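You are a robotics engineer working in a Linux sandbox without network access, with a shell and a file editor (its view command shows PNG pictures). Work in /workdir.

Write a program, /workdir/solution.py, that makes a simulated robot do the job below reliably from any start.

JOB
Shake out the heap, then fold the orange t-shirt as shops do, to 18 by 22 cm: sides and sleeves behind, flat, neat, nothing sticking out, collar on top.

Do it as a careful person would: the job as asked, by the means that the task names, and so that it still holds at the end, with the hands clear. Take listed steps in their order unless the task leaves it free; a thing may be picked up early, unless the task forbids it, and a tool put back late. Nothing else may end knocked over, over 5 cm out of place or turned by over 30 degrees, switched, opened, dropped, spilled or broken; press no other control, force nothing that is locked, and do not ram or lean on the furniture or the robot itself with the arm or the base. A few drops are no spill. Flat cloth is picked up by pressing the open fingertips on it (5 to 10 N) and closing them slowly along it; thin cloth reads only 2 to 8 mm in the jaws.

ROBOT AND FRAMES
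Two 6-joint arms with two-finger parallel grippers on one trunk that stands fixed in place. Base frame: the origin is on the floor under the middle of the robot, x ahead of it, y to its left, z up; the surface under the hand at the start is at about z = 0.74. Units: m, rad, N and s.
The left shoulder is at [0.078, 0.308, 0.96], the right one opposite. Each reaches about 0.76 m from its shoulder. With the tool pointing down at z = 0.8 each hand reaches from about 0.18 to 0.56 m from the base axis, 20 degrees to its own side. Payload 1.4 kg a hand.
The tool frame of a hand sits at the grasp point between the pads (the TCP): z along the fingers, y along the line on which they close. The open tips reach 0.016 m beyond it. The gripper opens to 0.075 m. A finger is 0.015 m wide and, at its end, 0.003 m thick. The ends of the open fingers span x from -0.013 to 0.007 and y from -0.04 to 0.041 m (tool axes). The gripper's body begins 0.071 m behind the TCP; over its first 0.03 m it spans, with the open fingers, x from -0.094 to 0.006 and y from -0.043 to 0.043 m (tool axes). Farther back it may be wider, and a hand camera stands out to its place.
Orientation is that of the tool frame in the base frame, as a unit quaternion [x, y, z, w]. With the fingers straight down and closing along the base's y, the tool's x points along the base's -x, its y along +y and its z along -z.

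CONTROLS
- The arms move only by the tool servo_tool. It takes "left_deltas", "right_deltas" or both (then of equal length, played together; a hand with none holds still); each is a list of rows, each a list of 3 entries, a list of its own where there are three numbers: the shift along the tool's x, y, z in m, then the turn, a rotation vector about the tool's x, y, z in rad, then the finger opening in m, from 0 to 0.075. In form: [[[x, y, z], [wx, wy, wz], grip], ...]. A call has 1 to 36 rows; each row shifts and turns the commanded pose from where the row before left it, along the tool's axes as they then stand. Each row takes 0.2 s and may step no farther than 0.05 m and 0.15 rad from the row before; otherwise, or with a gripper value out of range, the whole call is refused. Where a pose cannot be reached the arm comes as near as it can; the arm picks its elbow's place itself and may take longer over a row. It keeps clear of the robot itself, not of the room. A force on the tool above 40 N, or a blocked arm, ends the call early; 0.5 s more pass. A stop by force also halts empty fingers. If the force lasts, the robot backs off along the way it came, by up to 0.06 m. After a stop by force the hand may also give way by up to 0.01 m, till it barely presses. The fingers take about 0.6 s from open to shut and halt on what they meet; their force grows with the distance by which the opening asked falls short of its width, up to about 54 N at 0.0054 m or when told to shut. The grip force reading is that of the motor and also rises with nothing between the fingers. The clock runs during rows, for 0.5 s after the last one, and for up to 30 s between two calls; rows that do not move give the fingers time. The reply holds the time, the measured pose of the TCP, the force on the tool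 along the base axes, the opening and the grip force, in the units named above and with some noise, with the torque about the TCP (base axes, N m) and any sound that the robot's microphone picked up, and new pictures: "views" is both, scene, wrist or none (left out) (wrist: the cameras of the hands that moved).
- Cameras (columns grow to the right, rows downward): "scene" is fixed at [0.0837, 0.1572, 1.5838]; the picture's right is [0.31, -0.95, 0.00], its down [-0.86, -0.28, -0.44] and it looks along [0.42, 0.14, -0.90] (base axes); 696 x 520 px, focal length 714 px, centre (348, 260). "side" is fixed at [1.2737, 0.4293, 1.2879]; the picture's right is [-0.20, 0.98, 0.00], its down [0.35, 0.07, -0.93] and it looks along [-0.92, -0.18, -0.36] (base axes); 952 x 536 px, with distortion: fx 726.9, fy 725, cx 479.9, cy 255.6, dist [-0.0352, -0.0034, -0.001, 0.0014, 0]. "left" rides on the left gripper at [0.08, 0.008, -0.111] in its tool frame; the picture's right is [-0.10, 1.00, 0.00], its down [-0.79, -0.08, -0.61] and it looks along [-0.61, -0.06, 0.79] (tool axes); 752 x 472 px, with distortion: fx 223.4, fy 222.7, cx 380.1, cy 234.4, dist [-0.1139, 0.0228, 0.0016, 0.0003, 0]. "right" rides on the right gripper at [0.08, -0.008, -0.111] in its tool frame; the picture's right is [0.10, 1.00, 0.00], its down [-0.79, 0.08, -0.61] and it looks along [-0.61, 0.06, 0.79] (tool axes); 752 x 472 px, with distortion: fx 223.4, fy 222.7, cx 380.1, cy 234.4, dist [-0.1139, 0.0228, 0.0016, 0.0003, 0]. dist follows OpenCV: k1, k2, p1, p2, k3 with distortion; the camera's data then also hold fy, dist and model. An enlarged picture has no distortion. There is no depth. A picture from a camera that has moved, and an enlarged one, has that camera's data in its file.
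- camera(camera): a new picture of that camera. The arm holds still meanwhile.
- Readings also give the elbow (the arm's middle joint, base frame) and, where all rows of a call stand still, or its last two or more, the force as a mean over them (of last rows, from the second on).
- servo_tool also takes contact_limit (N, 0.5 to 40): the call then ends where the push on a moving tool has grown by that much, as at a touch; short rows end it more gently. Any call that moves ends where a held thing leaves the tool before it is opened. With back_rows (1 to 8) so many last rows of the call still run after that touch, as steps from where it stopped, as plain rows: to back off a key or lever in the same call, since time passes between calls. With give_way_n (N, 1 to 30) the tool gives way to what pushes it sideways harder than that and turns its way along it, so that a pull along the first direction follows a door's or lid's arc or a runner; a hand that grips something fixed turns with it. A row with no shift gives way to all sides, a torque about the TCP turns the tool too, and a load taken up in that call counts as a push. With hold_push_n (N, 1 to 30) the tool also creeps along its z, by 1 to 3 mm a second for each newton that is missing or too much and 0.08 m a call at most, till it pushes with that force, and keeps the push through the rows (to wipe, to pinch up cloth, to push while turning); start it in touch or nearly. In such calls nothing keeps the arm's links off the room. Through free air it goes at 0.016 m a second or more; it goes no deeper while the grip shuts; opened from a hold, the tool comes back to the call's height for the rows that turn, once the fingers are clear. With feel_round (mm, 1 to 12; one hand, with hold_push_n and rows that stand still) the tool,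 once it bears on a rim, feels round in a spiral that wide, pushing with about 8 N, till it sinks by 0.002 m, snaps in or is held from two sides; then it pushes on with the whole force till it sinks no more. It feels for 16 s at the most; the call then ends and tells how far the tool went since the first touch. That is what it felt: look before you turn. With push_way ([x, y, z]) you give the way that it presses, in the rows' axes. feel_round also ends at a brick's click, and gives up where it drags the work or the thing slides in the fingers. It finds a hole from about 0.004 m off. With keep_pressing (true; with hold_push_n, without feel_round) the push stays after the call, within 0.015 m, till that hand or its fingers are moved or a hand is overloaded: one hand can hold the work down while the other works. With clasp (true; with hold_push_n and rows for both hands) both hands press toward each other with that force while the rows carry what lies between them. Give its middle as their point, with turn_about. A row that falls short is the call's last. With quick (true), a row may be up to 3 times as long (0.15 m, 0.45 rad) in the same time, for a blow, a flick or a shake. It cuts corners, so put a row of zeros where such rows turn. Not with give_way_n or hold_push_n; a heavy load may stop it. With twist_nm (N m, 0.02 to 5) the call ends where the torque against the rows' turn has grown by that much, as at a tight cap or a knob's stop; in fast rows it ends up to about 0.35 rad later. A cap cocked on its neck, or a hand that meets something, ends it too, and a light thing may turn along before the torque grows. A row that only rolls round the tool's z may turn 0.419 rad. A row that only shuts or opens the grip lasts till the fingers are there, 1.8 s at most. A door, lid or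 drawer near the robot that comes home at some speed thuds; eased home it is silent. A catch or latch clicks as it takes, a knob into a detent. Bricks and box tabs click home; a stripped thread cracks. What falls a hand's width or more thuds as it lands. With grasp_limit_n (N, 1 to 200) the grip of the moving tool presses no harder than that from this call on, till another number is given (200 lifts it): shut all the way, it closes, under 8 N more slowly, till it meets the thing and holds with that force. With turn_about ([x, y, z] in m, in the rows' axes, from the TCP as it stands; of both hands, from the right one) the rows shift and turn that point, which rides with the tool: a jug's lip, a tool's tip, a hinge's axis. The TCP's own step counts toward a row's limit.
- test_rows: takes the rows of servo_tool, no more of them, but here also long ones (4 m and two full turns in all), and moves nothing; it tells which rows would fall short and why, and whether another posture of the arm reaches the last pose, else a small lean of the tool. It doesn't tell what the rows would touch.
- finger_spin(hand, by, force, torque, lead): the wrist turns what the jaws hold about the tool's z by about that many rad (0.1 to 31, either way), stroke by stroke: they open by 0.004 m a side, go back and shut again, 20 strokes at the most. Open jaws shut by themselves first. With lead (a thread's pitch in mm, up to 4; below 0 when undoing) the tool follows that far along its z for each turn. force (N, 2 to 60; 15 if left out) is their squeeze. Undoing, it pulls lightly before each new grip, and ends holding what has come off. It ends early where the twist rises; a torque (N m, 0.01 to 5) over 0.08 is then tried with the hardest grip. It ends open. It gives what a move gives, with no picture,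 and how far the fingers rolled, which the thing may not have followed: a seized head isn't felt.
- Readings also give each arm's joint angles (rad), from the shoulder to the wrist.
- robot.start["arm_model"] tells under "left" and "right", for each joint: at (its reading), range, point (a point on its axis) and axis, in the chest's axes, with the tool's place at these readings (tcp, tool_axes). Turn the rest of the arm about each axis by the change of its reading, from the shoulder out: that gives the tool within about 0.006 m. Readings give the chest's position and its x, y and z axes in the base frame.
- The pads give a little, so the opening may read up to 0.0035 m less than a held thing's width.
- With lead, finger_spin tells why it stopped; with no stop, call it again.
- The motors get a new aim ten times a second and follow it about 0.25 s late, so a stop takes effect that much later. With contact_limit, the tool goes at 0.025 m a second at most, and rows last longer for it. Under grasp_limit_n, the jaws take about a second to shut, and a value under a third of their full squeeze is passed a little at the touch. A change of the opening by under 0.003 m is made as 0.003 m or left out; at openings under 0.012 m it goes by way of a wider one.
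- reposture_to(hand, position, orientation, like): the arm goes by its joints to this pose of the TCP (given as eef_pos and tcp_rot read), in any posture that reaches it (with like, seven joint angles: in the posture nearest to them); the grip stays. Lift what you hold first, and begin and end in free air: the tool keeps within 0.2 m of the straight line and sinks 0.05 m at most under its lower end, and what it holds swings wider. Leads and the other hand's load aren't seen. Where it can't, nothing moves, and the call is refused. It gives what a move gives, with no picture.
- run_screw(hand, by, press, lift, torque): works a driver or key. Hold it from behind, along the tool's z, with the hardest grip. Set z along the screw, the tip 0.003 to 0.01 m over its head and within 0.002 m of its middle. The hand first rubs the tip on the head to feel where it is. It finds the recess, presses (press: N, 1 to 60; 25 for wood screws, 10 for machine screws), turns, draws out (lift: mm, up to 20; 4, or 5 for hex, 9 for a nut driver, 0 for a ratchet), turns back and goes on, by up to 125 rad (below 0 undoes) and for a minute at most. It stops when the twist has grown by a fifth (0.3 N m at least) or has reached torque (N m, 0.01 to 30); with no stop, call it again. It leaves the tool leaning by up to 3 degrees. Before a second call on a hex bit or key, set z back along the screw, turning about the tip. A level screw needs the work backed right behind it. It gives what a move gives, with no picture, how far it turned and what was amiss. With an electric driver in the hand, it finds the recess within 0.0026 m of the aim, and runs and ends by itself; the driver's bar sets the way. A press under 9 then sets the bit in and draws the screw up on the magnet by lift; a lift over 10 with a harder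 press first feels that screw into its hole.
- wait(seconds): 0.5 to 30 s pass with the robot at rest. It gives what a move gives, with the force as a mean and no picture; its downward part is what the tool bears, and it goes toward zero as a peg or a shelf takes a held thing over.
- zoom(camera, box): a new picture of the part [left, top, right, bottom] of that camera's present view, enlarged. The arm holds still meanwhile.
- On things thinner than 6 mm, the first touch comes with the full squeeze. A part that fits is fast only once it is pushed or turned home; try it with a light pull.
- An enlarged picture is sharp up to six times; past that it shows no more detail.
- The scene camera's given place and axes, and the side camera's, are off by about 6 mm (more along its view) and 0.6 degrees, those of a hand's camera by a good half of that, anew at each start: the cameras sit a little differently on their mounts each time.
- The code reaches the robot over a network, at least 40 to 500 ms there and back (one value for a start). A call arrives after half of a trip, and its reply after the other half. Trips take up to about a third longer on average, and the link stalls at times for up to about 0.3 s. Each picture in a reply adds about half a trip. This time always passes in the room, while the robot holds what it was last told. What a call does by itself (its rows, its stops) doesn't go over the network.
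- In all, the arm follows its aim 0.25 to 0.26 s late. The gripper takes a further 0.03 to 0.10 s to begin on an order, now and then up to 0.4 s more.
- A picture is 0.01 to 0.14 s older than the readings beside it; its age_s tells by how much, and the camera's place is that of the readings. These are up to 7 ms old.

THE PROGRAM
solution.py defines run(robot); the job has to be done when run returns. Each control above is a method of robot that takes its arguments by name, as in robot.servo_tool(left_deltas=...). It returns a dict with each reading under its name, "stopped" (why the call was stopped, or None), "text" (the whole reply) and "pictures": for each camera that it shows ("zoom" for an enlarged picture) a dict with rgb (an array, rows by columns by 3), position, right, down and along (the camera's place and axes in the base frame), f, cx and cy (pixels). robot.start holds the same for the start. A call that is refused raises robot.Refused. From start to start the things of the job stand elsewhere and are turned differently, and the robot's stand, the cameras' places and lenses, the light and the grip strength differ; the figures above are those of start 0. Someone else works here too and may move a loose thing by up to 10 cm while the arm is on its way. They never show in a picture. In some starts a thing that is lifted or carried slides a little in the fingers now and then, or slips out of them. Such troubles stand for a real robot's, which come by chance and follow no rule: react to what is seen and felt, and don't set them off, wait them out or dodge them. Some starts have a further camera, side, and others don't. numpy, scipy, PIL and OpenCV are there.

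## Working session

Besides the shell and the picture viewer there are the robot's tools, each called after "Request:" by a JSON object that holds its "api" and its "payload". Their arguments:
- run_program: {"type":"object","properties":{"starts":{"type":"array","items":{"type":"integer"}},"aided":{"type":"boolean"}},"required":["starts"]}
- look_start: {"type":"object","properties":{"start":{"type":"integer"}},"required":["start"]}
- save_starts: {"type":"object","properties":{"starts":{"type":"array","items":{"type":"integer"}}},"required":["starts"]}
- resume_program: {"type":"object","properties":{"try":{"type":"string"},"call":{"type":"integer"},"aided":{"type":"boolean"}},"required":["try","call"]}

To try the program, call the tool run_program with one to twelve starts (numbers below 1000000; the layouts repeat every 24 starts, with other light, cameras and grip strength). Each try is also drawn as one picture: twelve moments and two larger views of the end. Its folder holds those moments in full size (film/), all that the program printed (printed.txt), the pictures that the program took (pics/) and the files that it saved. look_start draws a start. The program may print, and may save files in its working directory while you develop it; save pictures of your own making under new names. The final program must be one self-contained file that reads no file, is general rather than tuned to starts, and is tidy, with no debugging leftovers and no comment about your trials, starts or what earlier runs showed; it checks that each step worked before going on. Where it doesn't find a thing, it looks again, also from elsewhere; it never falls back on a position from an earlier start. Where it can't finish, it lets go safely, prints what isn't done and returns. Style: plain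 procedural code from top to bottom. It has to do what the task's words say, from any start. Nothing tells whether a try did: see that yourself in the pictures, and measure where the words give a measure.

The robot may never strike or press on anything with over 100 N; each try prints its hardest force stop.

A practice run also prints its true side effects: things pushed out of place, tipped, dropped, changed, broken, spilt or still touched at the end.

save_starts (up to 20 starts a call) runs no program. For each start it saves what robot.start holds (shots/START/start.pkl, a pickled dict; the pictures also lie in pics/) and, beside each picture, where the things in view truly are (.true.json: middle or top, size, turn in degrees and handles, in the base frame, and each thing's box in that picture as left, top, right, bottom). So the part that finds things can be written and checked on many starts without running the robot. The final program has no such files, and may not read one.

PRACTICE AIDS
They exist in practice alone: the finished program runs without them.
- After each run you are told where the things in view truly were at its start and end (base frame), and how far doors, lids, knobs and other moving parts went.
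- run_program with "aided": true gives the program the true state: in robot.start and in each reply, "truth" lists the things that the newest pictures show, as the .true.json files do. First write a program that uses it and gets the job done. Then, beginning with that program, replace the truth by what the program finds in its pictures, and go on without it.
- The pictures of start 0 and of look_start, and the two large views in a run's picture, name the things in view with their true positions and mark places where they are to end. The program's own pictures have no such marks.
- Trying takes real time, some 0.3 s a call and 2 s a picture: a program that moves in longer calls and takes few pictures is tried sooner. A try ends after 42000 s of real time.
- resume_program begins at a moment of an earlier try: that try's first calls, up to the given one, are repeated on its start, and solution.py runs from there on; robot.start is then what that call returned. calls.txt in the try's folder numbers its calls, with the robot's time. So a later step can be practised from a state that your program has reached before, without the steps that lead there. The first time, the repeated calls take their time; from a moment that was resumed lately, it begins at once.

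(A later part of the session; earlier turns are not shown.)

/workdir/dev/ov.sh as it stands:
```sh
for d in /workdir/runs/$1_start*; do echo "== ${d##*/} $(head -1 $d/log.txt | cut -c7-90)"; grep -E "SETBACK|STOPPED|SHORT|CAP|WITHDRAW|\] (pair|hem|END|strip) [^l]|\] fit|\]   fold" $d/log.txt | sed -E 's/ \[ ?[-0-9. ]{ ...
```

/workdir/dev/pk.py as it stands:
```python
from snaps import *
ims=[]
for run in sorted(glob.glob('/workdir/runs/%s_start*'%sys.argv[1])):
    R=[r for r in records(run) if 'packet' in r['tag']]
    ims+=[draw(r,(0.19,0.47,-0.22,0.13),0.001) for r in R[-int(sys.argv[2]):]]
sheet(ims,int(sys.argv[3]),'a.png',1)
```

Request:
{"api": "run_program", "payload": {"starts": [124,125,126,127,128,129,130,131,132,133,134,135], "aided": true}}

```text
start 124: the program ran to its end; ended at 226 s after 96 calls; force stops 0; side effects: none; picture: runs/032_start124/film.png
truly, at the start (base frame, m): orange t-shirt middle [0.367, 0.401, 0.772], its own corners (two of the hem, then the upper outer ends) [[0.446, 0.405, 0.741], [0.374, 0.396, 0.741], [0.318, 0.499, 0.741], [0.422, 0.324, 0.741]], the middle of its top edge [0.283, 0.423, 0.745], 20% lying open; red mailer left inner wall middle [0.29, -0.108, 0.741], turned to 0.0 degrees (shut 90.0, open 0.0); red mailer left wall top middle [0.29, -0.143, 0.741], turned to 0.0 degrees (shut 90.0, open 0.0); red mailer left outer wall middle [0.29, -0.179, 0.741], turned to -0.0 degrees (shut 90.0, open 0.0); red mailer left front ear middle [0.205, -0.191, 0.741], turned to -0.0 degrees (shut 90.0, open 0.0); red mailer left back ear middle [0.375, -0.191, 0.741], turned to 0.0 degrees (shut 90.0, open 0.0); red mailer left lid wing middle [0.461, -0.199, 0.741], turned to 0.0 degrees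 (shut 90.0, open 0.0); enamel basin middle [0.608, 0.073, 0.78], turned -80.0 degrees; red mailer middle [0.29, -0.3, 0.741], turned -90.0 degrees; red mailer front wall middle [0.204, -0.3, 0.741], turned to 0.0 degrees (shut 90.0, open 0.0); red mailer back wall middle [0.377, -0.3, 0.741], turned to -0.0 degrees (shut 90.0, open 0.0)
truly, at the end (base frame, m): orange t-shirt middle [0.329, -0.025, 0.752], its own corners (two of the hem, then the upper outer ends) [[0.396, -0.139, 0.758], [0.284, -0.125, 0.75], [0.387, -0.055, 0.757], [0.279, -0.021, 0.749]], the middle of its top edge [0.35, -0.126, 0.747], 27% lying open; red mailer left inner wall middle [0.29, -0.108, 0.741], turned to 0.0 degrees (shut 90.0, open 0.0); red mailer left wall top middle [0.29, -0.143, 0.741], turned to -0.0 degrees (shut 90.0, open 0.0); red mailer left outer wall middle [0.29, -0.179, 0.741], turned to -0.0 degrees (shut 90.0, open 0.0); red mailer left back ear middle [0.375, -0.191, 0.741], turned to 0.0 degrees (shut 90.0, open 0.0); red mailer left front ear middle [0.205, -0.191, 0.741], turned to -0.0 degrees (shut 90.0, open 0.0); red mailer left lid wing middle [0.461, -0.199, 0.741], turned to 0.0 degrees (shut 90.0, open 0.0); red mailer middle [0.29, -0.3, 0.741], turned -90.0 degrees; red mailer back wall middle [0.377, -0.3, 0.741], turned to -0.0 degrees (shut 90.0, open 0.0); enamel basin middle [0.608, 0.073, 0.78], turned -80.0 degrees; red mailer front wall middle [0.204, -0.3, 0.741], turned to -0.0 degrees (shut 90.0, open 0.0); red mailer lid middle [0.461, -0.3, 0.741], turned to 0.0 degrees (shut 90.0, open 0.0); red mailer tuck flap middle [0.543, -0.3, 0.741], turned to 0.0 degrees (shut 90.0, open 0.0)
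truly, parts that move: red mailer left inner wall turns from 90 (shut) to 0 (open) degrees: 0 at the start, 0 to 0 on the way, 0 at the end; red mailer left wall top turns from 90 (shut) to 0 (open) degrees: 0 at the start, 0 to 0 on the way, -0 at the end; red mailer left outer wall turns from 90 (shut) to 0 (open) degrees: -0 at the start, -0 to -0 on the way, -0 at the end; red mailer left front ear turns from 90 (shut) to 0 (open) degrees: -0 at the start, -0 to -0 on the way, -0 at the end; red mailer left back ear turns from 90 (shut) to 0 (open) degrees: 0 at the start, 0 to 0 on the way, 0 at the end; red mailer left lid wing turns from 90 (shut) to 0 (open) degrees: 0 at the start, 0 to 0 on the way, 0 at the end; red mailer front wall turns from 90 (shut) to 0 (open) degrees: 0 at the start, 0 to 0 on the way, -0 at the end; red mailer back wall turns from 90 (shut) to 0 (open) degrees: -0 at the start, -0 to -0 on the way, -0 at the end
The shirt is shaken out and folded to 0.19 by 0.22 m.

start 125: the program ran to its end; ended at 426 s after 176 calls; force stops 0; side effects: none; picture: runs/032_start125/film.png
truly, at the start (base frame, m): orange t-shirt middle [0.373, 0.369, 0.772], its own corners (two of the hem, then the upper outer ends) [[0.294, 0.365, 0.741], [0.366, 0.374, 0.741], [0.422, 0.271, 0.741], [0.318, 0.446, 0.741]], the middle of its top edge [0.457, 0.347, 0.745], 21% lying open; red mailer left inner wall middle [0.29, -0.158, 0.741], turned to 0.0 degrees (shut 90.0, open 0.0); red mailer left wall top middle [0.29, -0.193, 0.741], turned to 0.0 degrees (shut 90.0, open 0.0); red mailer left outer wall middle [0.29, -0.229, 0.741], turned to -0.0 degrees (shut 90.0, open 0.0); red mailer left front ear middle [0.205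, -0.241, 0.741], turned to -0.0 degrees (shut 90.0, open 0.0); red mailer left back ear middle [0.375, -0.241, 0.741], turned to 0.0 degrees (shut 90.0, open 0.0); red mailer left lid wing middle [0.461, -0.249, 0.741], turned to 0.0 degrees (shut 90.0, open 0.0); enamel basin middle [0.613, 0.067, 0.78], turned -92.0 degrees; red mailer middle [0.29, -0.35, 0.741], turned -90.0 degrees; red mailer front wall middle [0.204, -0.35, 0.741], turned to 0.0 degrees (shut 90.0, open 0.0); red mailer back wall middle [0.377, -0.35, 0.741], turned to -0.0 degrees (shut 90.0, open 0.0)
truly, at the end (base frame, m): orange t-shirt middle [0.328, -0.015, 0.753], its own corners (two of the hem, then the upper outer ends) [[0.387, -0.128, 0.747], [0.266, -0.106, 0.746], [0.394, -0.025, 0.765], [0.298, -0.019, 0.747]], the middle of its top edge [0.333, -0.132, 0.745], 28% lying open; red mailer left inner wall middle [0.29, -0.158, 0.741], turned to 0.0 degrees (shut 90.0, open 0.0); red mailer left wall top middle [0.29, -0.193, 0.741], turned to 0.0 degrees (shut 90.0, open 0.0); red mailer left outer wall middle [0.29, -0.229, 0.741], turned to -0.0 degrees (shut 90.0, open 0.0); red mailer left front ear middle [0.205, -0.241, 0.741], turned to -0.0 degrees (shut 90.0, open 0.0); red mailer left lid wing middle [0.461, -0.249, 0.741], turned to 0.0 degrees (shut 90.0, open 0.0); enamel basin middle [0.613, 0.067, 0.78], turned -92.0 degrees; red mailer middle [0.29, -0.35, 0.741], turned -90.0 degrees; red mailer front wall middle [0.204, -0.35, 0.741], turned to -0.0 degrees (shut 90.0, open 0.0); red mailer lid middle [0.461, -0.35, 0.741], turned to 0.0 degrees (shut 90.0, open 0.0)
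truly, parts that move: red mailer left inner wall turns from 90 (shut) to 0 (open) degrees: 0 at the start, 0 to 0 on the way, 0 at the end; red mailer left wall top turns from 90 (shut) to 0 (open) degrees: 0 at the start, 0 to 0 on the way, 0 at the end; red mailer left outer wall turns from 90 (shut) to 0 (open) degrees: -0 at the start, -0 to -0 on the way, -0 at the end; red mailer left front ear turns from 90 (shut) to 0 (open) degrees: -0 at the start, -0 to -0 on the way, -0 at the end; red mailer left back ear turns from 90 (shut) to 0 (open) degrees: 0 at the start, 0 to 0 on the way, 0 at the end; red mailer left lid wing turns from 90 (shut) to 0 (open) degrees: 0 at the start, 0 to 0 on the way, 0 at the end; red mailer front wall turns from 90 (shut) to 0 (open) degrees: 0 at the start, 0 to 0 on the way, -0 at the end; red mailer back wall turns from 90 (shut) to 0 (open) degrees: -0 at the start, -0 to -0 on the way, -0 at the end
The shirt is shaken out and folded to 0.19 by 0.22 m.

start 126: the program ran to its end; ended at 242 s after 92 calls; force stops 0; side effects: none; picture: runs/032_start126/film.png
truly, at the start (base frame, m): orange t-shirt middle [0.373, 0.319, 0.772], its own corners (two of the hem, then the upper outer ends) [[0.294, 0.315, 0.741], [0.366, 0.324, 0.741], [0.422, 0.221, 0.741], [0.318, 0.396, 0.741]], the middle of its top edge [0.457, 0.297, 0.745], 21% lying open; red mailer left back ear middle [0.375, -0.291, 0.741], turned to 0.0 degrees (shut 90.0, open 0.0); red mailer left lid wing middle [0.461, -0.299, 0.741], turned to 0.0 degrees (shut 90.0, open 0.0); red mailer back wall middle [0.377, -0.4, 0.741], turned to -0.0 degrees (shut 90.0, open 0.0); red mailer left outer wall middle [0.29, -0.279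, 0.741], turned to -0.0 degrees (shut 90.0, open 0.0); red mailer lid middle [0.461, -0.4, 0.741], turned to -0.0 degrees (shut 90.0, open 0.0); red mailer left wall top middle [0.29, -0.243, 0.741], turned to 0.0 degrees (shut 90.0, open 0.0); red mailer left inner wall middle [0.29, -0.208, 0.741], turned to 0.0 degrees (shut 90.0, open 0.0); red mailer middle [0.29, -0.4, 0.741], turned -90.0 degrees; red mailer tuck flap middle [0.543, -0.4, 0.741], turned to -0.0 degrees (shut 90.0, open 0.0); red mailer left front ear middle [0.205, -0.291, 0.741], turned to -0.0 degrees (shut 90.0, open 0.0); red mailer right back ear middle [0.375, -0.509, 0.741], turned to 0.0 degrees (shut 90.0, open 0.0); red mailer right lid wing middle [0.461, -0.501, 0.741], turned to 0.0 degrees (shut 90.0, open 0.0); red mailer front wall middle [0.204, -0.4, 0.741], turned to 0.0 degrees (shut 90.0, open 0.0); red mailer right outer wall middle [0.29, -0.521, 0.741], turned to -0.0 degrees (shut 90.0, open 0.0); leaflet middle [0.679, -0.43, 0.873], turned -90.0 degrees
truly, at the end (base frame, m): orange t-shirt middle [0.336, -0.021, 0.752], its own corners (two of the hem, then the upper outer ends) [[0.412, -0.132, 0.762], [0.292, -0.117, 0.745], [0.407, -0.039, 0.765], [0.298, -0.033, 0.748]], the middle of its top edge [0.336, -0.121, 0.753], 27% lying open; red mailer left inner wall middle [0.29, -0.208, 0.741], turned to 0.0 degrees (shut 90.0, open 0.0); red mailer left wall top middle [0.29, -0.243, 0.741], turned to 0.0 degrees (shut 90.0, open 0.0); red mailer left outer wall middle [0.29, -0.279, 0.741], turned to -0.0 degrees (shut 90.0, open 0.0); red mailer left back ear middle [0.375, -0.291, 0.741], turned to 0.0 degrees (shut 90.0, open 0.0); enamel basin middle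 [0.61, -0.005, 0.78], turned -83.0 degrees; red mailer left front ear middle [0.205, -0.291, 0.741], turned to -0.0 degrees (shut 90.0, open 0.0); red mailer left lid wing middle [0.461, -0.299, 0.741], turned to 0.0 degrees (shut 90.0, open 0.0)
truly, parts that move: red mailer left back ear turns from 90 (shut) to 0 (open) degrees: 0 at the start, 0 to 0 on the way, 0 at the end; red mailer left lid wing turns from 90 (shut) to 0 (open) degrees: 0 at the start, 0 to 0 on the way, 0 at the end; red mailer back wall turns from 90 (shut) to 0 (open) degrees: -0 at the start, -0 to -0 on the way, -0 at the end; red mailer left outer wall turns from 90 (shut) to 0 (open) degrees: -0 at the start, -0 to -0 on the way, -0 at the end; red mailer lid turns from 90 (shut) to 0 (open) degrees: -0 at the start, -0 to -0 on the way, -0 at the end; red mailer left wall top turns from 90 (shut) to 0 (open) degrees: 0 at the start, 0 to 0 on the way, 0 at the end; red mailer left inner wall turns from 90 (shut) to 0 (open) degrees: 0 at the start, 0 to 0 on the way, 0 at the end; red mailer tuck flap turns from 90 (shut) to 0 (open) degrees: -0 at the start, -0 to -0 on the way, -0 at the end
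The shirt is shaken out and folded to 0.19 by 0.23 m.

start 127: the program ran to its end; ended at 405 s after 181 calls; force stops 0; side effects: none; picture: runs/032_start127/film.png
truly, at the start (base frame, m): orange t-shirt middle [0.367, 0.401, 0.772], its own corners (two of the hem, then the upper outer ends) [[0.446, 0.405, 0.741], [0.374, 0.396, 0.741], [0.318, 0.499, 0.741], [0.422, 0.324, 0.741]], the middle of its top edge [0.283, 0.423, 0.745], 20% lying open; red mailer left inner wall middle [0.29, -0.108, 0.741], turned to 0.0 degrees (shut 90.0, open 0.0); red mailer left wall top middle [0.29, -0.143, 0.741], turned to 0.0 degrees (shut 90.0, open 0.0); red mailer left outer wall middle [0.29, -0.179, 0.741], turned to -0.0 degrees (shut 90.0, open 0.0); red mailer left front ear middle [0.205, -0.191, 0.741], turned to -0.0 degrees (shut 90.0, open 0.0); red mailer left back ear middle [0.375, -0.191, 0.741], turned to 0.0 degrees (shut 90.0, open 0.0); red mailer left lid wing middle [0.461, -0.199, 0.741], turned to 0.0 degrees (shut 90.0, open 0.0); enamel basin middle [0.61, 0.116, 0.78], turned -80.0 degrees; red mailer middle [0.29, -0.3, 0.741], turned -90.0 degrees; red mailer front wall middle [0.204, -0.3, 0.741], turned to 0.0 degrees (shut 90.0, open 0.0); red mailer back wall middle [0.377, -0.3, 0.741], turned to -0.0 degrees (shut 90.0, open 0.0)
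truly, at the end (base frame, m): orange t-shirt middle [0.275, 0.412, 0.749], its own corners (two of the hem, then the upper outer ends) [[0.316, 0.181, 0.764], [0.252, 0.212, 0.753], [0.343, 0.523, 0.755], [0.231, 0.502, 0.757]], the middle of its top edge [0.295, 0.6, 0.742], 48% lying open; red mailer left inner wall middle [0.29, -0.108, 0.741], turned to 0.0 degrees (shut 90.0, open 0.0); red mailer left front ear middle [0.205, -0.191, 0.741], turned to -0.0 degrees (shut 90.0, open 0.0); red mailer left wall top middle [0.29, -0.143, 0.741], turned to 0.0 degrees (shut 90.0, open 0.0); red mailer left outer wall middle [0.29, -0.179, 0.741], turned to -0.0 degrees (shut 90.0, open 0.0); red mailer front wall middle [0.204, -0.3, 0.741], turned to 0.0 degrees (shut 90.0, open 0.0); red mailer left back ear middle [0.375, -0.191, 0.741], turned to 0.0 degrees (shut 90.0, open 0.0); red mailer middle [0.29, -0.3, 0.741], turned -90.0 degrees
truly, parts that move: red mailer left inner wall turns from 90 (shut) to 0 (open) degrees: 0 at the start, 0 to 0 on the way, 0 at the end; red mailer left wall top turns from 90 (shut) to 0 (open) degrees: 0 at the start, 0 to 0 on the way, 0 at the end; red mailer left outer wall turns from 90 (shut) to 0 (open) degrees: -0 at the start, -0 to -0 on the way, -0 at the end; red mailer left front ear turns from 90 (shut) to 0 (open) degrees: -0 at the start, -0 to -0 on the way, -0 at the end; red mailer left back ear turns from 90 (shut) to 0 (open) degrees: 0 at the start, 0 to 0 on the way, 0 at the end; red mailer left lid wing turns from 90 (shut) to 0 (open) degrees: 0 at the start, 0 to 0 on the way, 0 at the end; red mailer front wall turns from 90 (shut) to 0 (open) degrees: 0 at the start, 0 to 0 on the way, 0 at the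 end; red mailer back wall turns from 90 (shut) to 0 (open) degrees: -0 at the start, -0 to -0 on the way, -0 at the end

start 128: the program ran to its end; ended at 186 s after 82 calls; force stops 0; side effects: none; picture: runs/032_start128/film.png
truly, at the start (base frame, m): orange t-shirt middle [0.417, 0.301, 0.772], its own corners (two of the hem, then the upper outer ends) [[0.496, 0.305, 0.741], [0.424, 0.296, 0.741], [0.368, 0.399, 0.741], [0.472, 0.224, 0.741]], the middle of its top edge [0.333, 0.323, 0.745], 20% lying open; red mailer left inner wall middle [0.34, -0.208, 0.741], turned to 0.0 degrees (shut 90.0, open 0.0); red mailer left wall top middle [0.34, -0.243, 0.741], turned to 0.0 degrees (shut 90.0, open 0.0); red mailer left outer wall middle [0.34, -0.279, 0.741], turned to -0.0 degrees (shut 90.0, open 0.0); red mailer left front ear middle [0.255, -0.291, 0.741], turned to -0.0 degrees (shut 90.0, open 0.0); red mailer left back ear middle [0.425, -0.291, 0.741], turned to 0.0 degrees (shut 90.0, open 0.0); enamel basin middle [0.652, -0.019, 0.78], turned -93.0 degrees
truly, at the end (base frame, m): orange t-shirt middle [0.344, -0.024, 0.754], its own corners (two of the hem, then the upper outer ends) [[0.396, -0.129, 0.75], [0.316, -0.129, 0.756], [0.4, -0.049, 0.77], [0.308, -0.03, 0.748]], the middle of its top edge [0.343, -0.102, 0.765], 26% lying open; red mailer left inner wall middle [0.34, -0.208, 0.741], turned to 0.0 degrees (shut 90.0, open 0.0); red mailer left wall top middle [0.34, -0.243, 0.741], turned to 0.0 degrees (shut 90.0, open 0.0); red mailer left outer wall middle [0.34, -0.279, 0.741], turned to -0.0 degrees (shut 90.0, open 0.0); red mailer left front ear middle [0.255, -0.291, 0.741],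 turned to -0.0 degrees (shut 90.0, open 0.0); enamel basin middle [0.652, -0.019, 0.78], turned -93.0 degrees; red mailer left lid wing middle [0.511, -0.299, 0.741], turned to 0.0 degrees (shut 90.0, open 0.0)
truly, parts that move: red mailer left inner wall turns from 90 (shut) to 0 (open) degrees: 0 at the start, 0 to 0 on the way, 0 at the end; red mailer left wall top turns from 90 (shut) to 0 (open) degrees: 0 at the start, 0 to 0 on the way, 0 at the end; red mailer left outer wall turns from 90 (shut) to 0 (open) degrees: -0 at the start, -0 to -0 on the way, -0 at the end; red mailer left front ear turns from 90 (shut) to 0 (open) degrees: -0 at the start, -0 to -0 on the way, -0 at the end; red mailer left back ear turns from 90 (shut) to 0 (open) degrees: 0 at the start, 0 to 0 on the way, 0 at the end; red mailer left lid wing turns from 90 (shut) to 0 (open) degrees: 0 at the start, 0 to 0 on the way, 0 at the end; red mailer front wall turns from 90 (shut) to 0 (open) degrees: 0 at the start, 0 to 0 on the way, 0 at the end; red mailer back wall turns from 90 (shut) to 0 (open) degrees: -0 at the start, -0 to -0 on the way, -0 at the end
The shirt is shaken out and folded to 0.19 by 0.22 m.

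start 129: the program ran to its end; ended at 174 s after 78 calls; force stops 0; side effects: none; picture: runs/032_start129/film.png
truly, at the start (base frame, m): orange t-shirt middle [0.367, 0.301, 0.772], its own corners (two of the hem, then the upper outer ends) [[0.446, 0.305, 0.741], [0.374, 0.296, 0.741], [0.318, 0.399, 0.741], [0.422, 0.224, 0.741]], the middle of its top edge [0.283, 0.323, 0.745], 20% lying open; red mailer left back ear middle [0.375, -0.291, 0.741], turned to 0.0 degrees (shut 90.0, open 0.0); red mailer left lid wing middle [0.461, -0.299, 0.741], turned to 0.0 degrees (shut 90.0, open 0.0); red mailer back wall middle [0.377, -0.4, 0.741], turned to -0.0 degrees (shut 90.0, open 0.0); red mailer left outer wall middle [0.29, -0.279, 0.741], turned to -0.0 degrees (shut 90.0, open 0.0); red mailer left wall top middle [0.29, -0.243, 0.741], turned to 0.0 degrees (shut 90.0, open 0.0); red mailer lid middle [0.461, -0.4, 0.741], turned to -0.0 degrees (shut 90.0, open 0.0); red mailer left inner wall middle [0.29, -0.208, 0.741], turned to 0.0 degrees (shut 90.0, open 0.0); red mailer middle [0.29, -0.4, 0.741], turned -90.0 degrees; red mailer tuck flap middle [0.543, -0.4, 0.741], turned to -0.0 degrees (shut 90.0, open 0.0); red mailer left front ear middle [0.205, -0.291, 0.741], turned to -0.0 degrees (shut 90.0, open 0.0); red mailer right back ear middle [0.375, -0.509, 0.741], turned to 0.0 degrees (shut 90.0, open 0.0); red mailer right lid wing middle [0.461, -0.501, 0.741], turned to 0.0 degrees (shut 90.0, open 0.0); red mailer front wall middle [0.204, -0.4, 0.741], turned to 0.0 degrees (shut 90.0, open 0.0); red mailer right outer wall middle [0.29, -0.521, 0.741], turned to -0.0 degrees (shut 90.0, open 0.0); red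 mailer right wall top middle [0.29, -0.557, 0.741], turned to 0.0 degrees (shut 90.0, open 0.0)
truly, at the end (base frame, m): orange t-shirt middle [0.332, -0.027, 0.752], its own corners (two of the hem, then the upper outer ends) [[0.385, -0.149, 0.759], [0.303, -0.124, 0.747], [0.381, -0.063, 0.754], [0.287, -0.016, 0.749]], the middle of its top edge [0.328, -0.122, 0.746], 26% lying open; red mailer left inner wall middle [0.29, -0.208, 0.741], turned to 0.0 degrees (shut 90.0, open 0.0); red mailer left wall top middle [0.29, -0.243, 0.741], turned to 0.0 degrees (shut 90.0, open 0.0); red mailer left outer wall middle [0.29, -0.279, 0.741], turned to -0.0 degrees (shut 90.0, open 0.0); red mailer left back ear middle [0.375, -0.291, 0.741], turned to 0.0 degrees (shut 90.0, open 0.0); enamel basin middle [0.625, -0.037, 0.78], turned -95.0 degrees; red mailer left front ear middle [0.205, -0.291, 0.741], turned to -0.0 degrees (shut 90.0, open 0.0); red mailer left lid wing middle [0.461, -0.299, 0.741], turned to 0.0 degrees (shut 90.0, open 0.0)
truly, parts that move: red mailer left back ear turns from 90 (shut) to 0 (open) degrees: 0 at the start, 0 to 0 on the way, 0 at the end; red mailer left lid wing turns from 90 (shut) to 0 (open) degrees: 0 at the start, 0 to 0 on the way, 0 at the end; red mailer back wall turns from 90 (shut) to 0 (open) degrees: -0 at the start, -0 to -0 on the way, -0 at the end; red mailer left outer wall turns from 90 (shut) to 0 (open) degrees: -0 at the start, -0 to -0 on the way, -0 at the end; red mailer left wall top turns from 90 (shut) to 0 (open) degrees: 0 at the start, 0 to 0 on the way, 0 at the end; red mailer lid turns from 90 (shut) to 0 (open) degrees: -0 at the start, -0 to -0 on the way, -0 at the end; red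 mailer left inner wall turns from 90 (shut) to 0 (open) degrees: 0 at the start, 0 to 0 on the way, 0 at the end; red mailer tuck flap turns from 90 (shut) to 0 (open) degrees: -0 at the start, -0 to -0 on the way, -0 at the end
The shirt is shaken out and folded to 0.18 by 0.22 m.

start 130: the program ran to its end; ended at 264 s after 95 calls; force stops 0; side effects: none; picture: runs/032_start130/film.png
truly, at the start (base frame, m): orange t-shirt middle [0.373, 0.369, 0.772], its own corners (two of the hem, then the upper outer ends) [[0.294, 0.365, 0.741], [0.366, 0.374, 0.741], [0.422, 0.271, 0.741], [0.318, 0.446, 0.741]], the middle of its top edge [0.457, 0.347, 0.745], 21% lying open; red mailer left inner wall middle [0.29, -0.158, 0.741], turned to 0.0 degrees (shut 90.0, open 0.0); red mailer left wall top middle [0.29, -0.193, 0.741], turned to 0.0 degrees (shut 90.0, open 0.0); red mailer left outer wall middle [0.29, -0.229, 0.741], turned to -0.0 degrees (shut 90.0, open 0.0); red mailer left front ear middle [0.205, -0.241, 0.741], turned to -0.0 degrees (shut 90.0, open 0.0); red mailer left back ear middle [0.375, -0.241, 0.741], turned to 0.0 degrees (shut 90.0, open 0.0); enamel basin middle [0.617, 0.058, 0.78], turned -98.0 degrees; red mailer left lid wing middle [0.461, -0.249, 0.741], turned to 0.0 degrees (shut 90.0, open 0.0)
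truly, at the end (base frame, m): orange t-shirt middle [0.326, -0.009, 0.753], its own corners (two of the hem, then the upper outer ends) [[0.397, -0.127, 0.756], [0.253, -0.103, 0.753], [0.377, -0.034, 0.765], [0.309, -0.015, 0.745]], the middle of its top edge [0.325, -0.105, 0.757], 26% lying open; red mailer left inner wall middle [0.29, -0.158, 0.741], turned to 0.0 degrees (shut 90.0, open 0.0); red mailer left wall top middle [0.29, -0.193, 0.741], turned to 0.0 degrees (shut 90.0, open 0.0); red mailer left outer wall middle [0.29, -0.229, 0.741], turned to -0.0 degrees (shut 90.0, open 0.0); red mailer left back ear middle [0.375, -0.241, 0.741], turned to 0.0 degrees (shut 90.0, open 0.0); red mailer left front ear middle [0.205, -0.241, 0.741], turned to -0.0 degrees (shut 90.0, open 0.0); red mailer left lid wing middle [0.461, -0.249, 0.741], turned to 0.0 degrees (shut 90.0, open 0.0); enamel basin middle [0.617, 0.058, 0.78], turned -98.0 degrees; red mailer middle [0.29, -0.35, 0.741], turned -90.0 degrees; red mailer back wall middle [0.377, -0.35, 0.741], turned to -0.0 degrees (shut 90.0, open 0.0); red mailer front wall middle [0.204, -0.35, 0.741], turned to -0.0 degrees (shut 90.0, open 0.0); red mailer lid middle [0.461, -0.35, 0.741], turned to 0.0 degrees (shut 90.0, open 0.0)
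truly, parts that move: red mailer left inner wall turns from 90 (shut) to 0 (open) degrees: 0 at the start, 0 to 0 on the way, 0 at the end; red mailer left wall top turns from 90 (shut) to 0 (open) degrees: 0 at the start, 0 to 0 on the way, 0 at the end; red mailer left outer wall turns from 90 (shut) to 0 (open) degrees: -0 at the start, -0 to -0 on the way, -0 at the end; red mailer left front ear turns from 90 (shut) to 0 (open) degrees: -0 at the start, -0 to -0 on the way, -0 at the end; red mailer left back ear turns from 90 (shut) to 0 (open) degrees: 0 at the start, 0 to 0 on the way, 0 at the end; red mailer left lid wing turns from 90 (shut) to 0 (open) degrees: 0 at the start, 0 to 0 on the way, 0 at the end; red mailer back wall turns from 90 (shut) to 0 (open) degrees: -0 at the start, -0 to -0 on the way, -0 at the end; red mailer front wall turns from 90 (shut) to 0 (open) degrees: 0 at the start, 0 to 0 on the way, -0 at the end
The shirt is shaken out and folded to 0.19 by 0.22 m.

start 131: the program ran to its end; ended at 240 s after 96 calls; force stops 0; side effects: none; picture: runs/032_start131/film.png
truly, at the start (base frame, m): orange t-shirt middle [0.373, 0.319, 0.772], its own corners (two of the hem, then the upper outer ends) [[0.294, 0.315, 0.741], [0.366, 0.324, 0.741], [0.422, 0.221, 0.741], [0.318, 0.396, 0.741]], the middle of its top edge [0.457, 0.297, 0.745], 21% lying open; red mailer left inner wall middle [0.29, -0.208, 0.741], turned to 0.0 degrees (shut 90.0, open 0.0); red mailer left wall top middle [0.29, -0.243, 0.741], turned to 0.0 degrees (shut 90.0, open 0.0); red mailer left outer wall middle [0.29, -0.279, 0.741], turned to -0.0 degrees (shut 90.0, open 0.0); red mailer left front ear middle [0.205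, -0.291, 0.741], turned to -0.0 degrees (shut 90.0, open 0.0); red mailer left back ear middle [0.375, -0.291, 0.741], turned to 0.0 degrees (shut 90.0, open 0.0); enamel basin middle [0.602, 0.005, 0.78], turned -85.0 degrees; red mailer left lid wing middle [0.461, -0.299, 0.741], turned to 0.0 degrees (shut 90.0, open 0.0)
truly, at the end (base frame, m): orange t-shirt middle [0.326, -0.023, 0.753], its own corners (two of the hem, then the upper outer ends) [[0.369, -0.139, 0.764], [0.285, -0.126, 0.747], [0.385, -0.049, 0.768], [0.281, -0.027, 0.749]], the middle of its top edge [0.305, -0.124, 0.749], 26% lying open; red mailer left inner wall middle [0.29, -0.208, 0.741], turned to 0.0 degrees (shut 90.0, open 0.0); red mailer left wall top middle [0.29, -0.243, 0.741], turned to 0.0 degrees (shut 90.0, open 0.0); red mailer left outer wall middle [0.29, -0.279, 0.741], turned to -0.0 degrees (shut 90.0, open 0.0); enamel basin middle [0.602, 0.005, 0.78], turned -85.0 degrees; red mailer left back ear middle [0.375, -0.291, 0.741], turned to 0.0 degrees (shut 90.0, open 0.0); red mailer left front ear middle [0.205, -0.291, 0.741], turned to -0.0 degrees (shut 90.0, open 0.0); red mailer left lid wing middle [0.461, -0.299, 0.741], turned to 0.0 degrees (shut 90.0, open 0.0)
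truly, parts that move: red mailer left inner wall turns from 90 (shut) to 0 (open) degrees: 0 at the start, 0 to 0 on the way, 0 at the end; red mailer left wall top turns from 90 (shut) to 0 (open) degrees: 0 at the start, 0 to 0 on the way, 0 at the end; red mailer left outer wall turns from 90 (shut) to 0 (open) degrees: -0 at the start, -0 to -0 on the way, -0 at the end; red mailer left front ear turns from 90 (shut) to 0 (open) degrees: -0 at the start, -0 to -0 on the way, -0 at the end; red mailer left back ear turns from 90 (shut) to 0 (open) degrees: 0 at the start, 0 to 0 on the way, 0 at the end; red mailer left lid wing turns from 90 (shut) to 0 (open) degrees: 0 at the start, 0 to 0 on the way, 0 at the end; red mailer back wall turns from 90 (shut) to 0 (open) degrees: -0 at the start, -0 to -0 on the way, -0 at the end; red mailer front wall turns from 90 (shut) to 0 (open) degrees: 0 at the start, 0 to 0 on the way, 0 at the end
The shirt is shaken out and folded to 0.19 by 0.22 m.

start 132: the program ran to its end; ended at 243 s after 85 calls; force stops 0; side effects: none; picture: runs/032_start132/film.png
truly, at the start (base frame, m): orange t-shirt middle [0.373, 0.319, 0.772], its own corners (two of the hem, then the upper outer ends) [[0.294, 0.315, 0.741], [0.366, 0.324, 0.741], [0.422, 0.221, 0.741], [0.318, 0.396, 0.741]], the middle of its top edge [0.457, 0.297, 0.745], 21% lying open; red mailer left inner wall middle [0.29, -0.208, 0.741], turned to 0.0 degrees (shut 90.0, open 0.0); red mailer left wall top middle [0.29, -0.243, 0.741], turned to 0.0 degrees (shut 90.0, open 0.0); red mailer left outer wall middle [0.29, -0.279, 0.741], turned to -0.0 degrees (shut 90.0, open 0.0); red mailer left front ear middle [0.205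, -0.291, 0.741], turned to -0.0 degrees (shut 90.0, open 0.0); enamel basin middle [0.593, -0.023, 0.78], turned -75.0 degrees; red mailer left back ear middle [0.375, -0.291, 0.741], turned to 0.0 degrees (shut 90.0, open 0.0); red mailer left lid wing middle [0.461, -0.299, 0.741], turned to 0.0 degrees (shut 90.0, open 0.0)
truly, at the end (base frame, m): orange t-shirt middle [0.32, -0.038, 0.751], its own corners (two of the hem, then the upper outer ends) [[0.386, -0.128, 0.747], [0.28, -0.105, 0.746], [0.382, -0.077, 0.759], [0.273, -0.06, 0.749]], the middle of its top edge [0.301, -0.156, 0.757], 28% lying open; red mailer left inner wall middle [0.29, -0.208, 0.741], turned to 0.0 degrees (shut 90.0, open 0.0); red mailer left wall top middle [0.29, -0.243, 0.741], turned to 0.0 degrees (shut 90.0, open 0.0); enamel basin middle [0.596, -0.021, 0.78], turned -76.0 degrees; red mailer left outer wall middle [0.29, -0.279, 0.741], turned to -0.0 degrees (shut 90.0, open 0.0); red mailer left back ear middle [0.375, -0.291, 0.741], turned to 0.0 degrees (shut 90.0, open 0.0); red mailer left front ear middle [0.205, -0.291, 0.741], turned to -0.0 degrees (shut 90.0, open 0.0); red mailer left lid wing middle [0.461, -0.299, 0.741], turned to 0.0 degrees (shut 90.0, open 0.0)
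truly, parts that move: red mailer left inner wall turns from 90 (shut) to 0 (open) degrees: 0 at the start, 0 to 0 on the way, 0 at the end; red mailer left wall top turns from 90 (shut) to 0 (open) degrees: 0 at the start, 0 to 0 on the way, 0 at the end; red mailer left outer wall turns from 90 (shut) to 0 (open) degrees: -0 at the start, -0 to -0 on the way, -0 at the end; red mailer left front ear turns from 90 (shut) to 0 (open) degrees: -0 at the start, -0 to -0 on the way, -0 at the end; red mailer left back ear turns from 90 (shut) to 0 (open) degrees: 0 at the start, 0 to 0 on the way, 0 at the end; red mailer left lid wing turns from 90 (shut) to 0 (open) degrees: 0 at the start, 0 to 0 on the way, 0 at the end; red mailer back wall turns from 90 (shut) to 0 (open) degrees: -0 at the start, -0 to -0 on the way, -0 at the end; red mailer front wall turns from 90 (shut) to 0 (open) degrees: 0 at the start, 0 to 0 on the way, 0 at the end
The shirt is shaken out and folded to 0.19 by 0.23 m.

start 133: the program ran to its end; ended at 209 s after 88 calls; force stops 0; side effects: none; picture: runs/032_start133/film.png
truly, at the start (base frame, m): orange t-shirt middle [0.473, 0.269, 0.772], its own corners (two of the hem, then the upper outer ends) [[0.394, 0.265, 0.741], [0.466, 0.273, 0.741], [0.522, 0.171, 0.741], [0.418, 0.346, 0.741]], the middle of its top edge [0.557, 0.247, 0.745], 21% lying open; red mailer left inner wall middle [0.39, -0.258, 0.741], turned to 0.0 degrees (shut 90.0, open 0.0); red mailer left wall top middle [0.39, -0.293, 0.741], turned to 0.0 degrees (shut 90.0, open 0.0); red mailer left front ear middle [0.305, -0.341, 0.741], turned to -0.0 degrees (shut 90.0, open 0.0); red mailer left outer wall middle [0.39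, -0.329, 0.741], turned to -0.0 degrees (shut 90.0, open 0.0)
truly, at the end (base frame, m): orange t-shirt middle [0.33, -0.033, 0.754], its own corners (two of the hem, then the upper outer ends) [[0.39, -0.135, 0.759], [0.287, -0.125, 0.747], [0.37, -0.069, 0.76], [0.296, -0.027, 0.756]], the middle of its top edge [0.321, -0.13, 0.761], 26% lying open; red mailer left inner wall middle [0.39, -0.258, 0.741], turned to 0.0 degrees (shut 90.0, open 0.0); red mailer left wall top middle [0.39, -0.293, 0.741], turned to 0.0 degrees (shut 90.0, open 0.0); red mailer left outer wall middle [0.39, -0.329, 0.741], turned to -0.0 degrees (shut 90.0, open 0.0); red mailer left front ear middle [0.305, -0.341, 0.741], turned to -0.0 degrees (shut 90.0, open 0.0); red mailer left back ear middle [0.475, -0.341, 0.741], turned to 0.0 degrees (shut 90.0, open 0.0)
truly, parts that move: red mailer left inner wall turns from 90 (shut) to 0 (open) degrees: 0 at the start, 0 to 0 on the way, 0 at the end; red mailer left wall top turns from 90 (shut) to 0 (open) degrees: 0 at the start, 0 to 0 on the way, 0 at the end; red mailer left front ear turns from 90 (shut) to 0 (open) degrees: -0 at the start, -0 to -0 on the way, -0 at the end; red mailer left outer wall turns from 90 (shut) to 0 (open) degrees: -0 at the start, -0 to -0 on the way, -0 at the end; red mailer left back ear turns from 90 (shut) to 0 (open) degrees: 0 at the start, 0 to 0 on the way, 0 at the end; red mailer front wall turns from 90 (shut) to 0 (open) degrees: 0 at the start, 0 to 0 on the way, 0 at the end; red mailer left lid wing turns from 90 (shut) to 0 (open) degrees: 0 at the start, 0 to 0 on the way, 0 at the end; red mailer back wall turns from 90 (shut) to 0 (open) degrees: -0 at the start, -0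 to -0 on the way, -0 at the end
The shirt is shaken out and folded to 0.20 by 0.22 m.

start 134: the program ran to its end; ended at 379 s after 134 calls; force stops 0; side effects: none; picture: runs/032_start134/film.png
truly, at the start (base frame, m): orange t-shirt middle [0.423, 0.269, 0.772], its own corners (two of the hem, then the upper outer ends) [[0.344, 0.265, 0.741], [0.416, 0.274, 0.741], [0.472, 0.171, 0.741], [0.368, 0.346, 0.741]], the middle of its top edge [0.507, 0.247, 0.745], 21% lying open; red mailer left inner wall middle [0.34, -0.258, 0.741], turned to 0.0 degrees (shut 90.0, open 0.0); red mailer left wall top middle [0.34, -0.293, 0.741], turned to 0.0 degrees (shut 90.0, open 0.0); red mailer left outer wall middle [0.34, -0.329, 0.741], turned to -0.0 degrees (shut 90.0, open 0.0); red mailer left front ear middle [0.255, -0.341, 0.741], turned to -0.0 degrees (shut 90.0, open 0.0); enamel basin middle [0.646, -0.064, 0.78], turned -92.0 degrees; red mailer left back ear middle [0.425, -0.341, 0.741], turned to 0.0 degrees (shut 90.0, open 0.0)
truly, at the end (base frame, m): orange t-shirt middle [0.364, 0.376, 0.748], its own corners (two of the hem, then the upper outer ends) [[0.439, 0.166, 0.742], [0.33, 0.166, 0.747], [0.38, 0.504, 0.76], [0.533, 0.444, 0.742]], the middle of its top edge [0.317, 0.56, 0.742], 72% lying open; red mailer left inner wall middle [0.34, -0.258, 0.741], turned to 0.0 degrees (shut 90.0, open 0.0); red mailer left wall top middle [0.34, -0.293, 0.741], turned to 0.0 degrees (shut 90.0, open 0.0); red mailer left outer wall middle [0.34, -0.329, 0.741], turned to -0.0 degrees (shut 90.0, open 0.0); red mailer left front ear middle [0.255, -0.341, 0.741], turned to -0.0 degrees (shut 90.0, open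 0.0); red mailer left back ear middle [0.425, -0.341, 0.741], turned to 0.0 degrees (shut 90.0, open 0.0)
truly, parts that move: red mailer left inner wall turns from 90 (shut) to 0 (open) degrees: 0 at the start, 0 to 0 on the way, 0 at the end; red mailer left wall top turns from 90 (shut) to 0 (open) degrees: 0 at the start, 0 to 0 on the way, 0 at the end; red mailer left outer wall turns from 90 (shut) to 0 (open) degrees: -0 at the start, -0 to -0 on the way, -0 at the end; red mailer left front ear turns from 90 (shut) to 0 (open) degrees: -0 at the start, -0 to -0 on the way, -0 at the end; red mailer left back ear turns from 90 (shut) to 0 (open) degrees: 0 at the start, 0 to 0 on the way, 0 at the end; red mailer left lid wing turns from 90 (shut) to 0 (open) degrees: 0 at the start, 0 to 0 on the way, 0 at the end; red mailer front wall turns from 90 (shut) to 0 (open) degrees: 0 at the start, 0 to 0 on the way, 0 at the end; red mailer back wall turns from 90 (shut) to 0 (open) degrees: -0 at the start, -0 to -0 on the way, -0 at the end

start 135: the program ran to its end; ended at 247 s after 88 calls; force stops 0; side effects: none; picture: runs/032_start135/film.png
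truly, at the start (base frame, m): orange t-shirt middle [0.373, 0.319, 0.772], its own corners (two of the hem, then the upper outer ends) [[0.294, 0.315, 0.741], [0.366, 0.324, 0.741], [0.422, 0.221, 0.741], [0.318, 0.396, 0.741]], the middle of its top edge [0.457, 0.297, 0.745], 21% lying open; red mailer left inner wall middle [0.29, -0.208, 0.741], turned to 0.0 degrees (shut 90.0, open 0.0); red mailer left wall top middle [0.29, -0.243, 0.741], turned to 0.0 degrees (shut 90.0, open 0.0); red mailer left outer wall middle [0.29, -0.279, 0.741], turned to -0.0 degrees (shut 90.0, open 0.0); enamel basin middle [0.587, -0.022, 0.78], turned -90.0 degrees; red mailer left front ear middle [0.205, -0.291, 0.741], turned to -0.0 degrees (shut 90.0, open 0.0); red mailer left back ear middle [0.375, -0.291, 0.741], turned to 0.0 degrees (shut 90.0, open 0.0); red mailer left lid wing middle [0.461, -0.299, 0.741], turned to 0.0 degrees (shut 90.0, open 0.0)
truly, at the end (base frame, m): orange t-shirt middle [0.326, -0.055, 0.752], its own corners (two of the hem, then the upper outer ends) [[0.396, -0.149, 0.747], [0.31, -0.142, 0.747], [0.373, -0.099, 0.757], [0.26, -0.078, 0.75]], the middle of its top edge [0.301, -0.146, 0.762], 24% lying open; red mailer left inner wall middle [0.29, -0.208, 0.741], turned to 0.0 degrees (shut 90.0, open 0.0); enamel basin middle [0.587, -0.022, 0.78], turned -90.0 degrees; red mailer left lid wing middle [0.461, -0.299, 0.741], turned to 0.0 degrees (shut 90.0, open 0.0)
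truly, parts that move: red mailer left inner wall turns from 90 (shut) to 0 (open) degrees: 0 at the start, 0 to 0 on the way, 0 at the end; red mailer left wall top turns from 90 (shut) to 0 (open) degrees: 0 at the start, 0 to 0 on the way, 0 at the end; red mailer left outer wall turns from 90 (shut) to 0 (open) degrees: -0 at the start, -0 to -0 on the way, -0 at the end; red mailer left front ear turns from 90 (shut) to 0 (open) degrees: -0 at the start, -0 to -0 on the way, -0 at the end; red mailer left back ear turns from 90 (shut) to 0 (open) degrees: 0 at the start, 0 to 0 on the way, 0 at the end; red mailer left lid wing turns from 90 (shut) to 0 (open) degrees: 0 at the start, 0 to 0 on the way, 0 at the end; red mailer back wall turns from 90 (shut) to 0 (open) degrees: -0 at the start, -0 to -0 on the way, -0 at the end; red mailer front wall turns from 90 (shut) to 0 (open) degrees: 0 at the start, 0 to 0 on the way, -0 at the end
The shirt is shaken out and folded to 0.17 by 0.23 m.
```

```bash
cd /workdir/dev; bash ov.sh 032 130 | grep -v "\] pair\|\] hem\|fold" ; python pk.py 032 2 4
```

```text
== 032_start124 9] survey [468, 413, 345, 492, 491, 310, 419] {'left': array([-0.199, -0.209], dtype
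[41 t90.7] fit 0.0037 [0.315 0.2  ] 94 face_up True [0, 610, 573, 0, 567] true 1.0
[47 t103.8] fit 0.0031 [0.268 0.156] 85 face_up True [0, 586, 563, 0, 515] true 1.0
[57 t128.2] fit 0.0037 [0.329 0.267] 87 face_up False [0, 0, 0, 0, 0] true -1.0
[65 t151.0] strip [0.338 0.276] 90 0.4257 0.1943
[66 t152.4] SETBACK (step) the hands can't reach the cloth
[72 t165.8] strip [0.337 0.276] 89 0.4256 0.1944
[73 t167.2] SETBACK (step) the hands can't reach the cloth
[79 t180.5] strip [0.337 0.276] 89 0.4275 0.1943
[85 t194.8] strip [ 0.335 -0.132] 93 0.4182 0.1893
[96 t225.5] END [0.194 0.22 ] 0.9664 True v -0.0084 0.209 open 0.27 top 0.773
== 032_start125 0] survey [492, 417, 354, 454, 460, 349, 362] {'left': array([-0.182,  0.062], dtype
[40 t91.1] fit 0.0047 [0.269 0.147] 99 face_up False [0, 0, 0, 0, 0] true -1.0
[51 t121.5] fit 0.0104 [0.281 0.138] 85 face_up True [0, 335, 472, 185, 386] true 1.0
[63 t148.9] fit 0.013 [0.38  0.216] 97 face_up False [0, 0, 0, 0, 0] true -1.0
[69 t163.9] fit 0.0123 [0.204 0.141] 70 face_up False [0, 0, 0, 0, 0] true -1.0
[69 t163.9] SETBACK the shirt doesn't come to lie flat
[125 t291.9] fit 0.0109 [0.307 0.102] 101 face_up False [0, 0, 0, 0, 0] true -1.0
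[136 t317.8] fit 0.0045 [0.269 0.131] 84 face_up True [0, 380, 431, 104, 343] true 1.0
[146 t348.2] fit 0.0053 [0.325 0.229] 91 face_up False [0, 0, 0, 0, 0] true -1.0
[158 t382.0] strip [0.334 0.242] 90 0.4204 0.1694
[164 t397.1] strip [ 0.333 -0.12 ] 93 0.4089 0.1709
[168 t404.1] SHORT 
[176 t426.1] END [0.186 0.224] 0.9635 True v -0.0147 0.2026 open 0.28 top 0.782
== 032_start126 5] survey [507, 243, 335, 429, 432, 397, 355] {'left': array([-0.271, -0.066], dtype
[41 t102.4] fit 0.0029 [0.311 0.162] 91 face_up False [0, 0, 0, 0, 0] true -1.0
[51 t133.2] fit 0.004 [0.281 0.147] 89 face_up True [0, 84, 110, 0, 104] true 1.0
[62 t165.1] fit 0.0037 [0.304 0.156] 89 face_up False [0, 0, 0, 0, 0] true -1.0
[70 t186.4] strip [0.329 0.164] 91 0.4209 0.1925
[76 t201.8] strip [ 0.322 -0.135] 86 0.4201 0.1845
[81 t212.4] strip [ 0.33 -0.13] 92 0.4183 0.1883
[92 t241.9] END [0.192 0.225] 0.9412 True v -0.012 0.2064 open 0.27 top 0.784
== 032_start127 1] survey [516, 373, 405, 457, 526, 505, 324] {'left': array([-0.323, -0.049], dtype
[42 t91.9] fit 0.0067 [0.283 0.133] 94 face_up True [0, 514, 542, 0, 0] true 1.0
[54 t116.7] fit 0.012 [0.293 0.285] 99 face_up False [0, 0, 0, 0, 0] true -1.0
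[60 t130.3] fit 0.0104 [0.218 0.185] 89 face_up False [0, 0, 0, 0, 0] true -1.0
[70 t159.0] fit 0.0134 [0.212 0.177] 87 face_up True [0, 0, 0, 0, 0] true 1.0
[82 t189.6] fit 0.0088 [0.356 0.328] 120 face_up True [0, 454, 223, 0, 0] true 1.0
[82 t189.6] SETBACK the shirt doesn't come to lie flat
[137 t304.6] fit 0.0072 [0.286 0.154] 96 face_up True [0, 486, 394, 0, 0] true 1.0
[148 t333.0] fit 0.0049 [0.285 0.245] 89 face_up False [0, 0, 0, 0, 0] true -1.0
[154 t346.1] fit 0.0044 [0.228 0.178] 82 face_up False [0, 0, 0, 0, 0] true -1.0
[166 t373.5] strip [0.257 0.186] 85 0.42 0.1787
[167 t374.9] SETBACK (step) the hands can't reach the cloth
[173 t388.4] strip [0.257 0.185] 85 0.4206 0.1789
[174 t389.8] SETBACK (step) the hands can't reach the cloth
[180 t403.4] strip [0.257 0.186] 85 0.4203 0.1787
[181 t404.8] SETBACK the hands can't reach the cloth
== 032_start128 0] survey [464, 453, 296, 337, 533, 403, 448] {'left': array([-0.283, -0.042], dtype
[27 t54.6] SHORT 
[43 t87.7] fit 0.0066 [0.295 0.152] 87 face_up True [0, 485, 514, 0, 478] true 1.0
[53 t115.1] fit 0.007 [0.331 0.115] 94 face_up False [0, 0, 0, 0, 0] true -1.0
[65 t147.2] strip [0.318 0.128] 90 0.4119 0.1755
[71 t160.2] strip [ 0.341 -0.132] 92 0.4118 0.1748
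[82 t185.7] END [0.188 0.216] 0.9465 True v -0.002 0.2086 open 0.26 top 0.784
== 032_start129 1] survey [523, 284, 406, 477, 494, 471, 407] {'left': array([-0.272, -0.171], dtype
[43 t89.0] fit 0.0058 [0.293 0.155] 101 face_up True [0, 268, 260, 0, 0] true 1.0
[53 t112.2] fit 0.003 [0.305 0.126] 84 face_up False [0, 0, 0, 0, 0] true -1.0
[61 t130.3] strip [0.317 0.135] 85 0.4243 0.1796
[67 t143.6] strip [ 0.321 -0.141] 87 0.4232 0.1774
[78 t174.1] END [0.184 0.225] 0.9415 True v -0.0057 0.2104 open 0.26 top 0.776
== 032_start130 7] survey [552, 413, 414, 534, 546, 395, 420] {'left': array([-0.294, -0.083], dtype
[39 t103.7] fit 0.0076 [0.288 0.123] 82 face_up False [0, 0, 0, 0, 0] true -1.0
[50 t133.6] fit 0.0056 [0.314 0.141] 91 face_up True [0, 418, 428, 98, 428] true 1.0
[61 t167.8] fit 0.0031 [0.317 0.171] 87 face_up False [0, 0, 0, 0, 0] true -1.0
[73 t202.0] strip [0.326 0.178] 87 0.4304 0.1854
[79 t219.3] strip [ 0.326 -0.131] 86 0.4317 0.1856
[84 t231.0] strip [ 0.335 -0.124] 91 0.423 0.1885
[95 t263.6] END [0.189 0.224] 0.9512 True v 0.0003 0.2163 open 0.26 top 0.78
== 032_start131 1] survey [526, 484, 410, 575, 566, 531, 378] {'left': array([-0.265, -0.164], dtype
[40 t96.5] fit 0.0033 [0.328 0.169] 94 face_up False [0, 0, 0, 0, 0] true -1.0
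[46 t110.7] fit 0.0028 [0.289 0.134] 87 face_up False [0, 0, 0, 0, 0] true -1.0
[56 t140.6] fit 0.0043 [0.293 0.163] 89 face_up True [0, 140, 146, 0, 55] true 1.0
[67 t165.9] fit 0.0037 [0.332 0.188] 92 face_up False [0, 0, 0, 0, 0] true -1.0
[79 t195.4] strip [0.332 0.202] 89 0.4152 0.1787
[85 t211.1] strip [ 0.316 -0.135] 86 0.4142 0.1759
[96 t239.7] END [0.186 0.218] 0.9645 True v -0.0029 0.2103 open 0.26 top 0.781
== 032_start132 6] survey [419, 319, 189, 378, 453, 276, 304] {'left': array([-0.292, -0.103], dtype
[40 t109.0] fit 0.003 [0.319 0.125] 92 face_up False [0, 0, 0, 0, 0] true -1.0
[50 t142.8] fit 0.0039 [0.285 0.128] 91 face_up True [0, 53, 82, 5, 0] true 1.0
[60 t170.7] fit 0.0034 [0.315 0.136] 89 face_up False [0, 0, 0, 0, 0] true -1.0
[68 t193.8] strip [0.326 0.144] 90 0.4222 0.1825
[74 t210.6] strip [ 0.322 -0.136] 88 0.4241 0.1802
[85 t242.6] END [0.19  0.232] 0.9515 True v -0.0279 0.2008 open 0.28 top 0.792
== 032_start133 3] survey [566, 478, 407, 492, 540, 485, 458] {'left': array([-0.292, -0.06 ], dtype
[39 t87.3] fit 0.0036 [0.338 0.096] 94 face_up False [0, 0, 0, 0, 0] true -1.0
[49 t115.9] fit 0.004 [0.299 0.112] 92 face_up True [0, 122, 146, 0, 109] true 1.0
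[59 t139.5] fit 0.0062 [0.358 0.112] 96 face_up False [0, 0, 0, 0, 0] true -1.0
[71 t167.7] strip [0.339 0.132] 93 0.4116 0.1781
[77 t181.6] strip [ 0.322 -0.132] 86 0.4112 0.1786
[88 t208.9] END [0.195 0.219] 0.9324 True v -0.0124 0.2017 open 0.26 top 0.785
== 032_start134 7] survey [357, 298, 219, 240, 415, 184, 229] {'left': array([-0.271, -0.109], dtype
[38 t107.8] fit 0.003 [0.304 0.109] 84 face_up False [0, 0, 0, 0, 0] true -1.0
[48 t141.2] fit 0.0045 [0.272 0.138] 87 face_up True [0, 90, 121, 0, 0] true 1.0
[58 t174.4] fit 0.011 [0.41  0.145] 118 face_up False [0, 0, 0, 0, 0] true -1.0
[58 t174.4] SETBACK the shirt doesn't come to lie flat
[112 t319.2] fit 0.0029 [0.323 0.123] 94 face_up False [0, 0, 0, 0, 0] true -1.0
[123 t348.7] fit 0.0083 [0.24  0.159] 84 face_up True [0, 325, 338, 0, 157] true 1.0
[134 t378.4] fit 0.0112 [0.404 0.141] 116 face_up False [0, 0, 0, 0, 0] true -1.0
[134 t378.4] SETBACK the shirt doesn't come to lie flat
== 032_start135 7] survey [453, 411, 313, 496, 532, 388, 335] {'left': array([-0.305,  0.028], dtype
[38 t104.3] fit 0.0039 [0.315 0.135] 92 face_up False [0, 0, 0, 0, 0] true -1.0
[48 t137.3] fit 0.0032 [0.318 0.16 ] 92 face_up True [0, 143, 44, 0, 37] true 1.0
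[58 t164.7] fit 0.0028 [0.32  0.163] 91 face_up False [0, 0, 0, 0, 0] true -1.0
[66 t187.4] strip [0.323 0.172] 90 0.4198 0.166
[72 t203.6] strip [ 0.316 -0.138] 82 0.4175 0.1674
[77 t215.7] strip [ 0.327 -0.138] 90 0.4121 0.1734
[88 t246.2] END [0.174 0.228] 0.9185 True v -0.032 0.19 open 0.24 top 0.789
```

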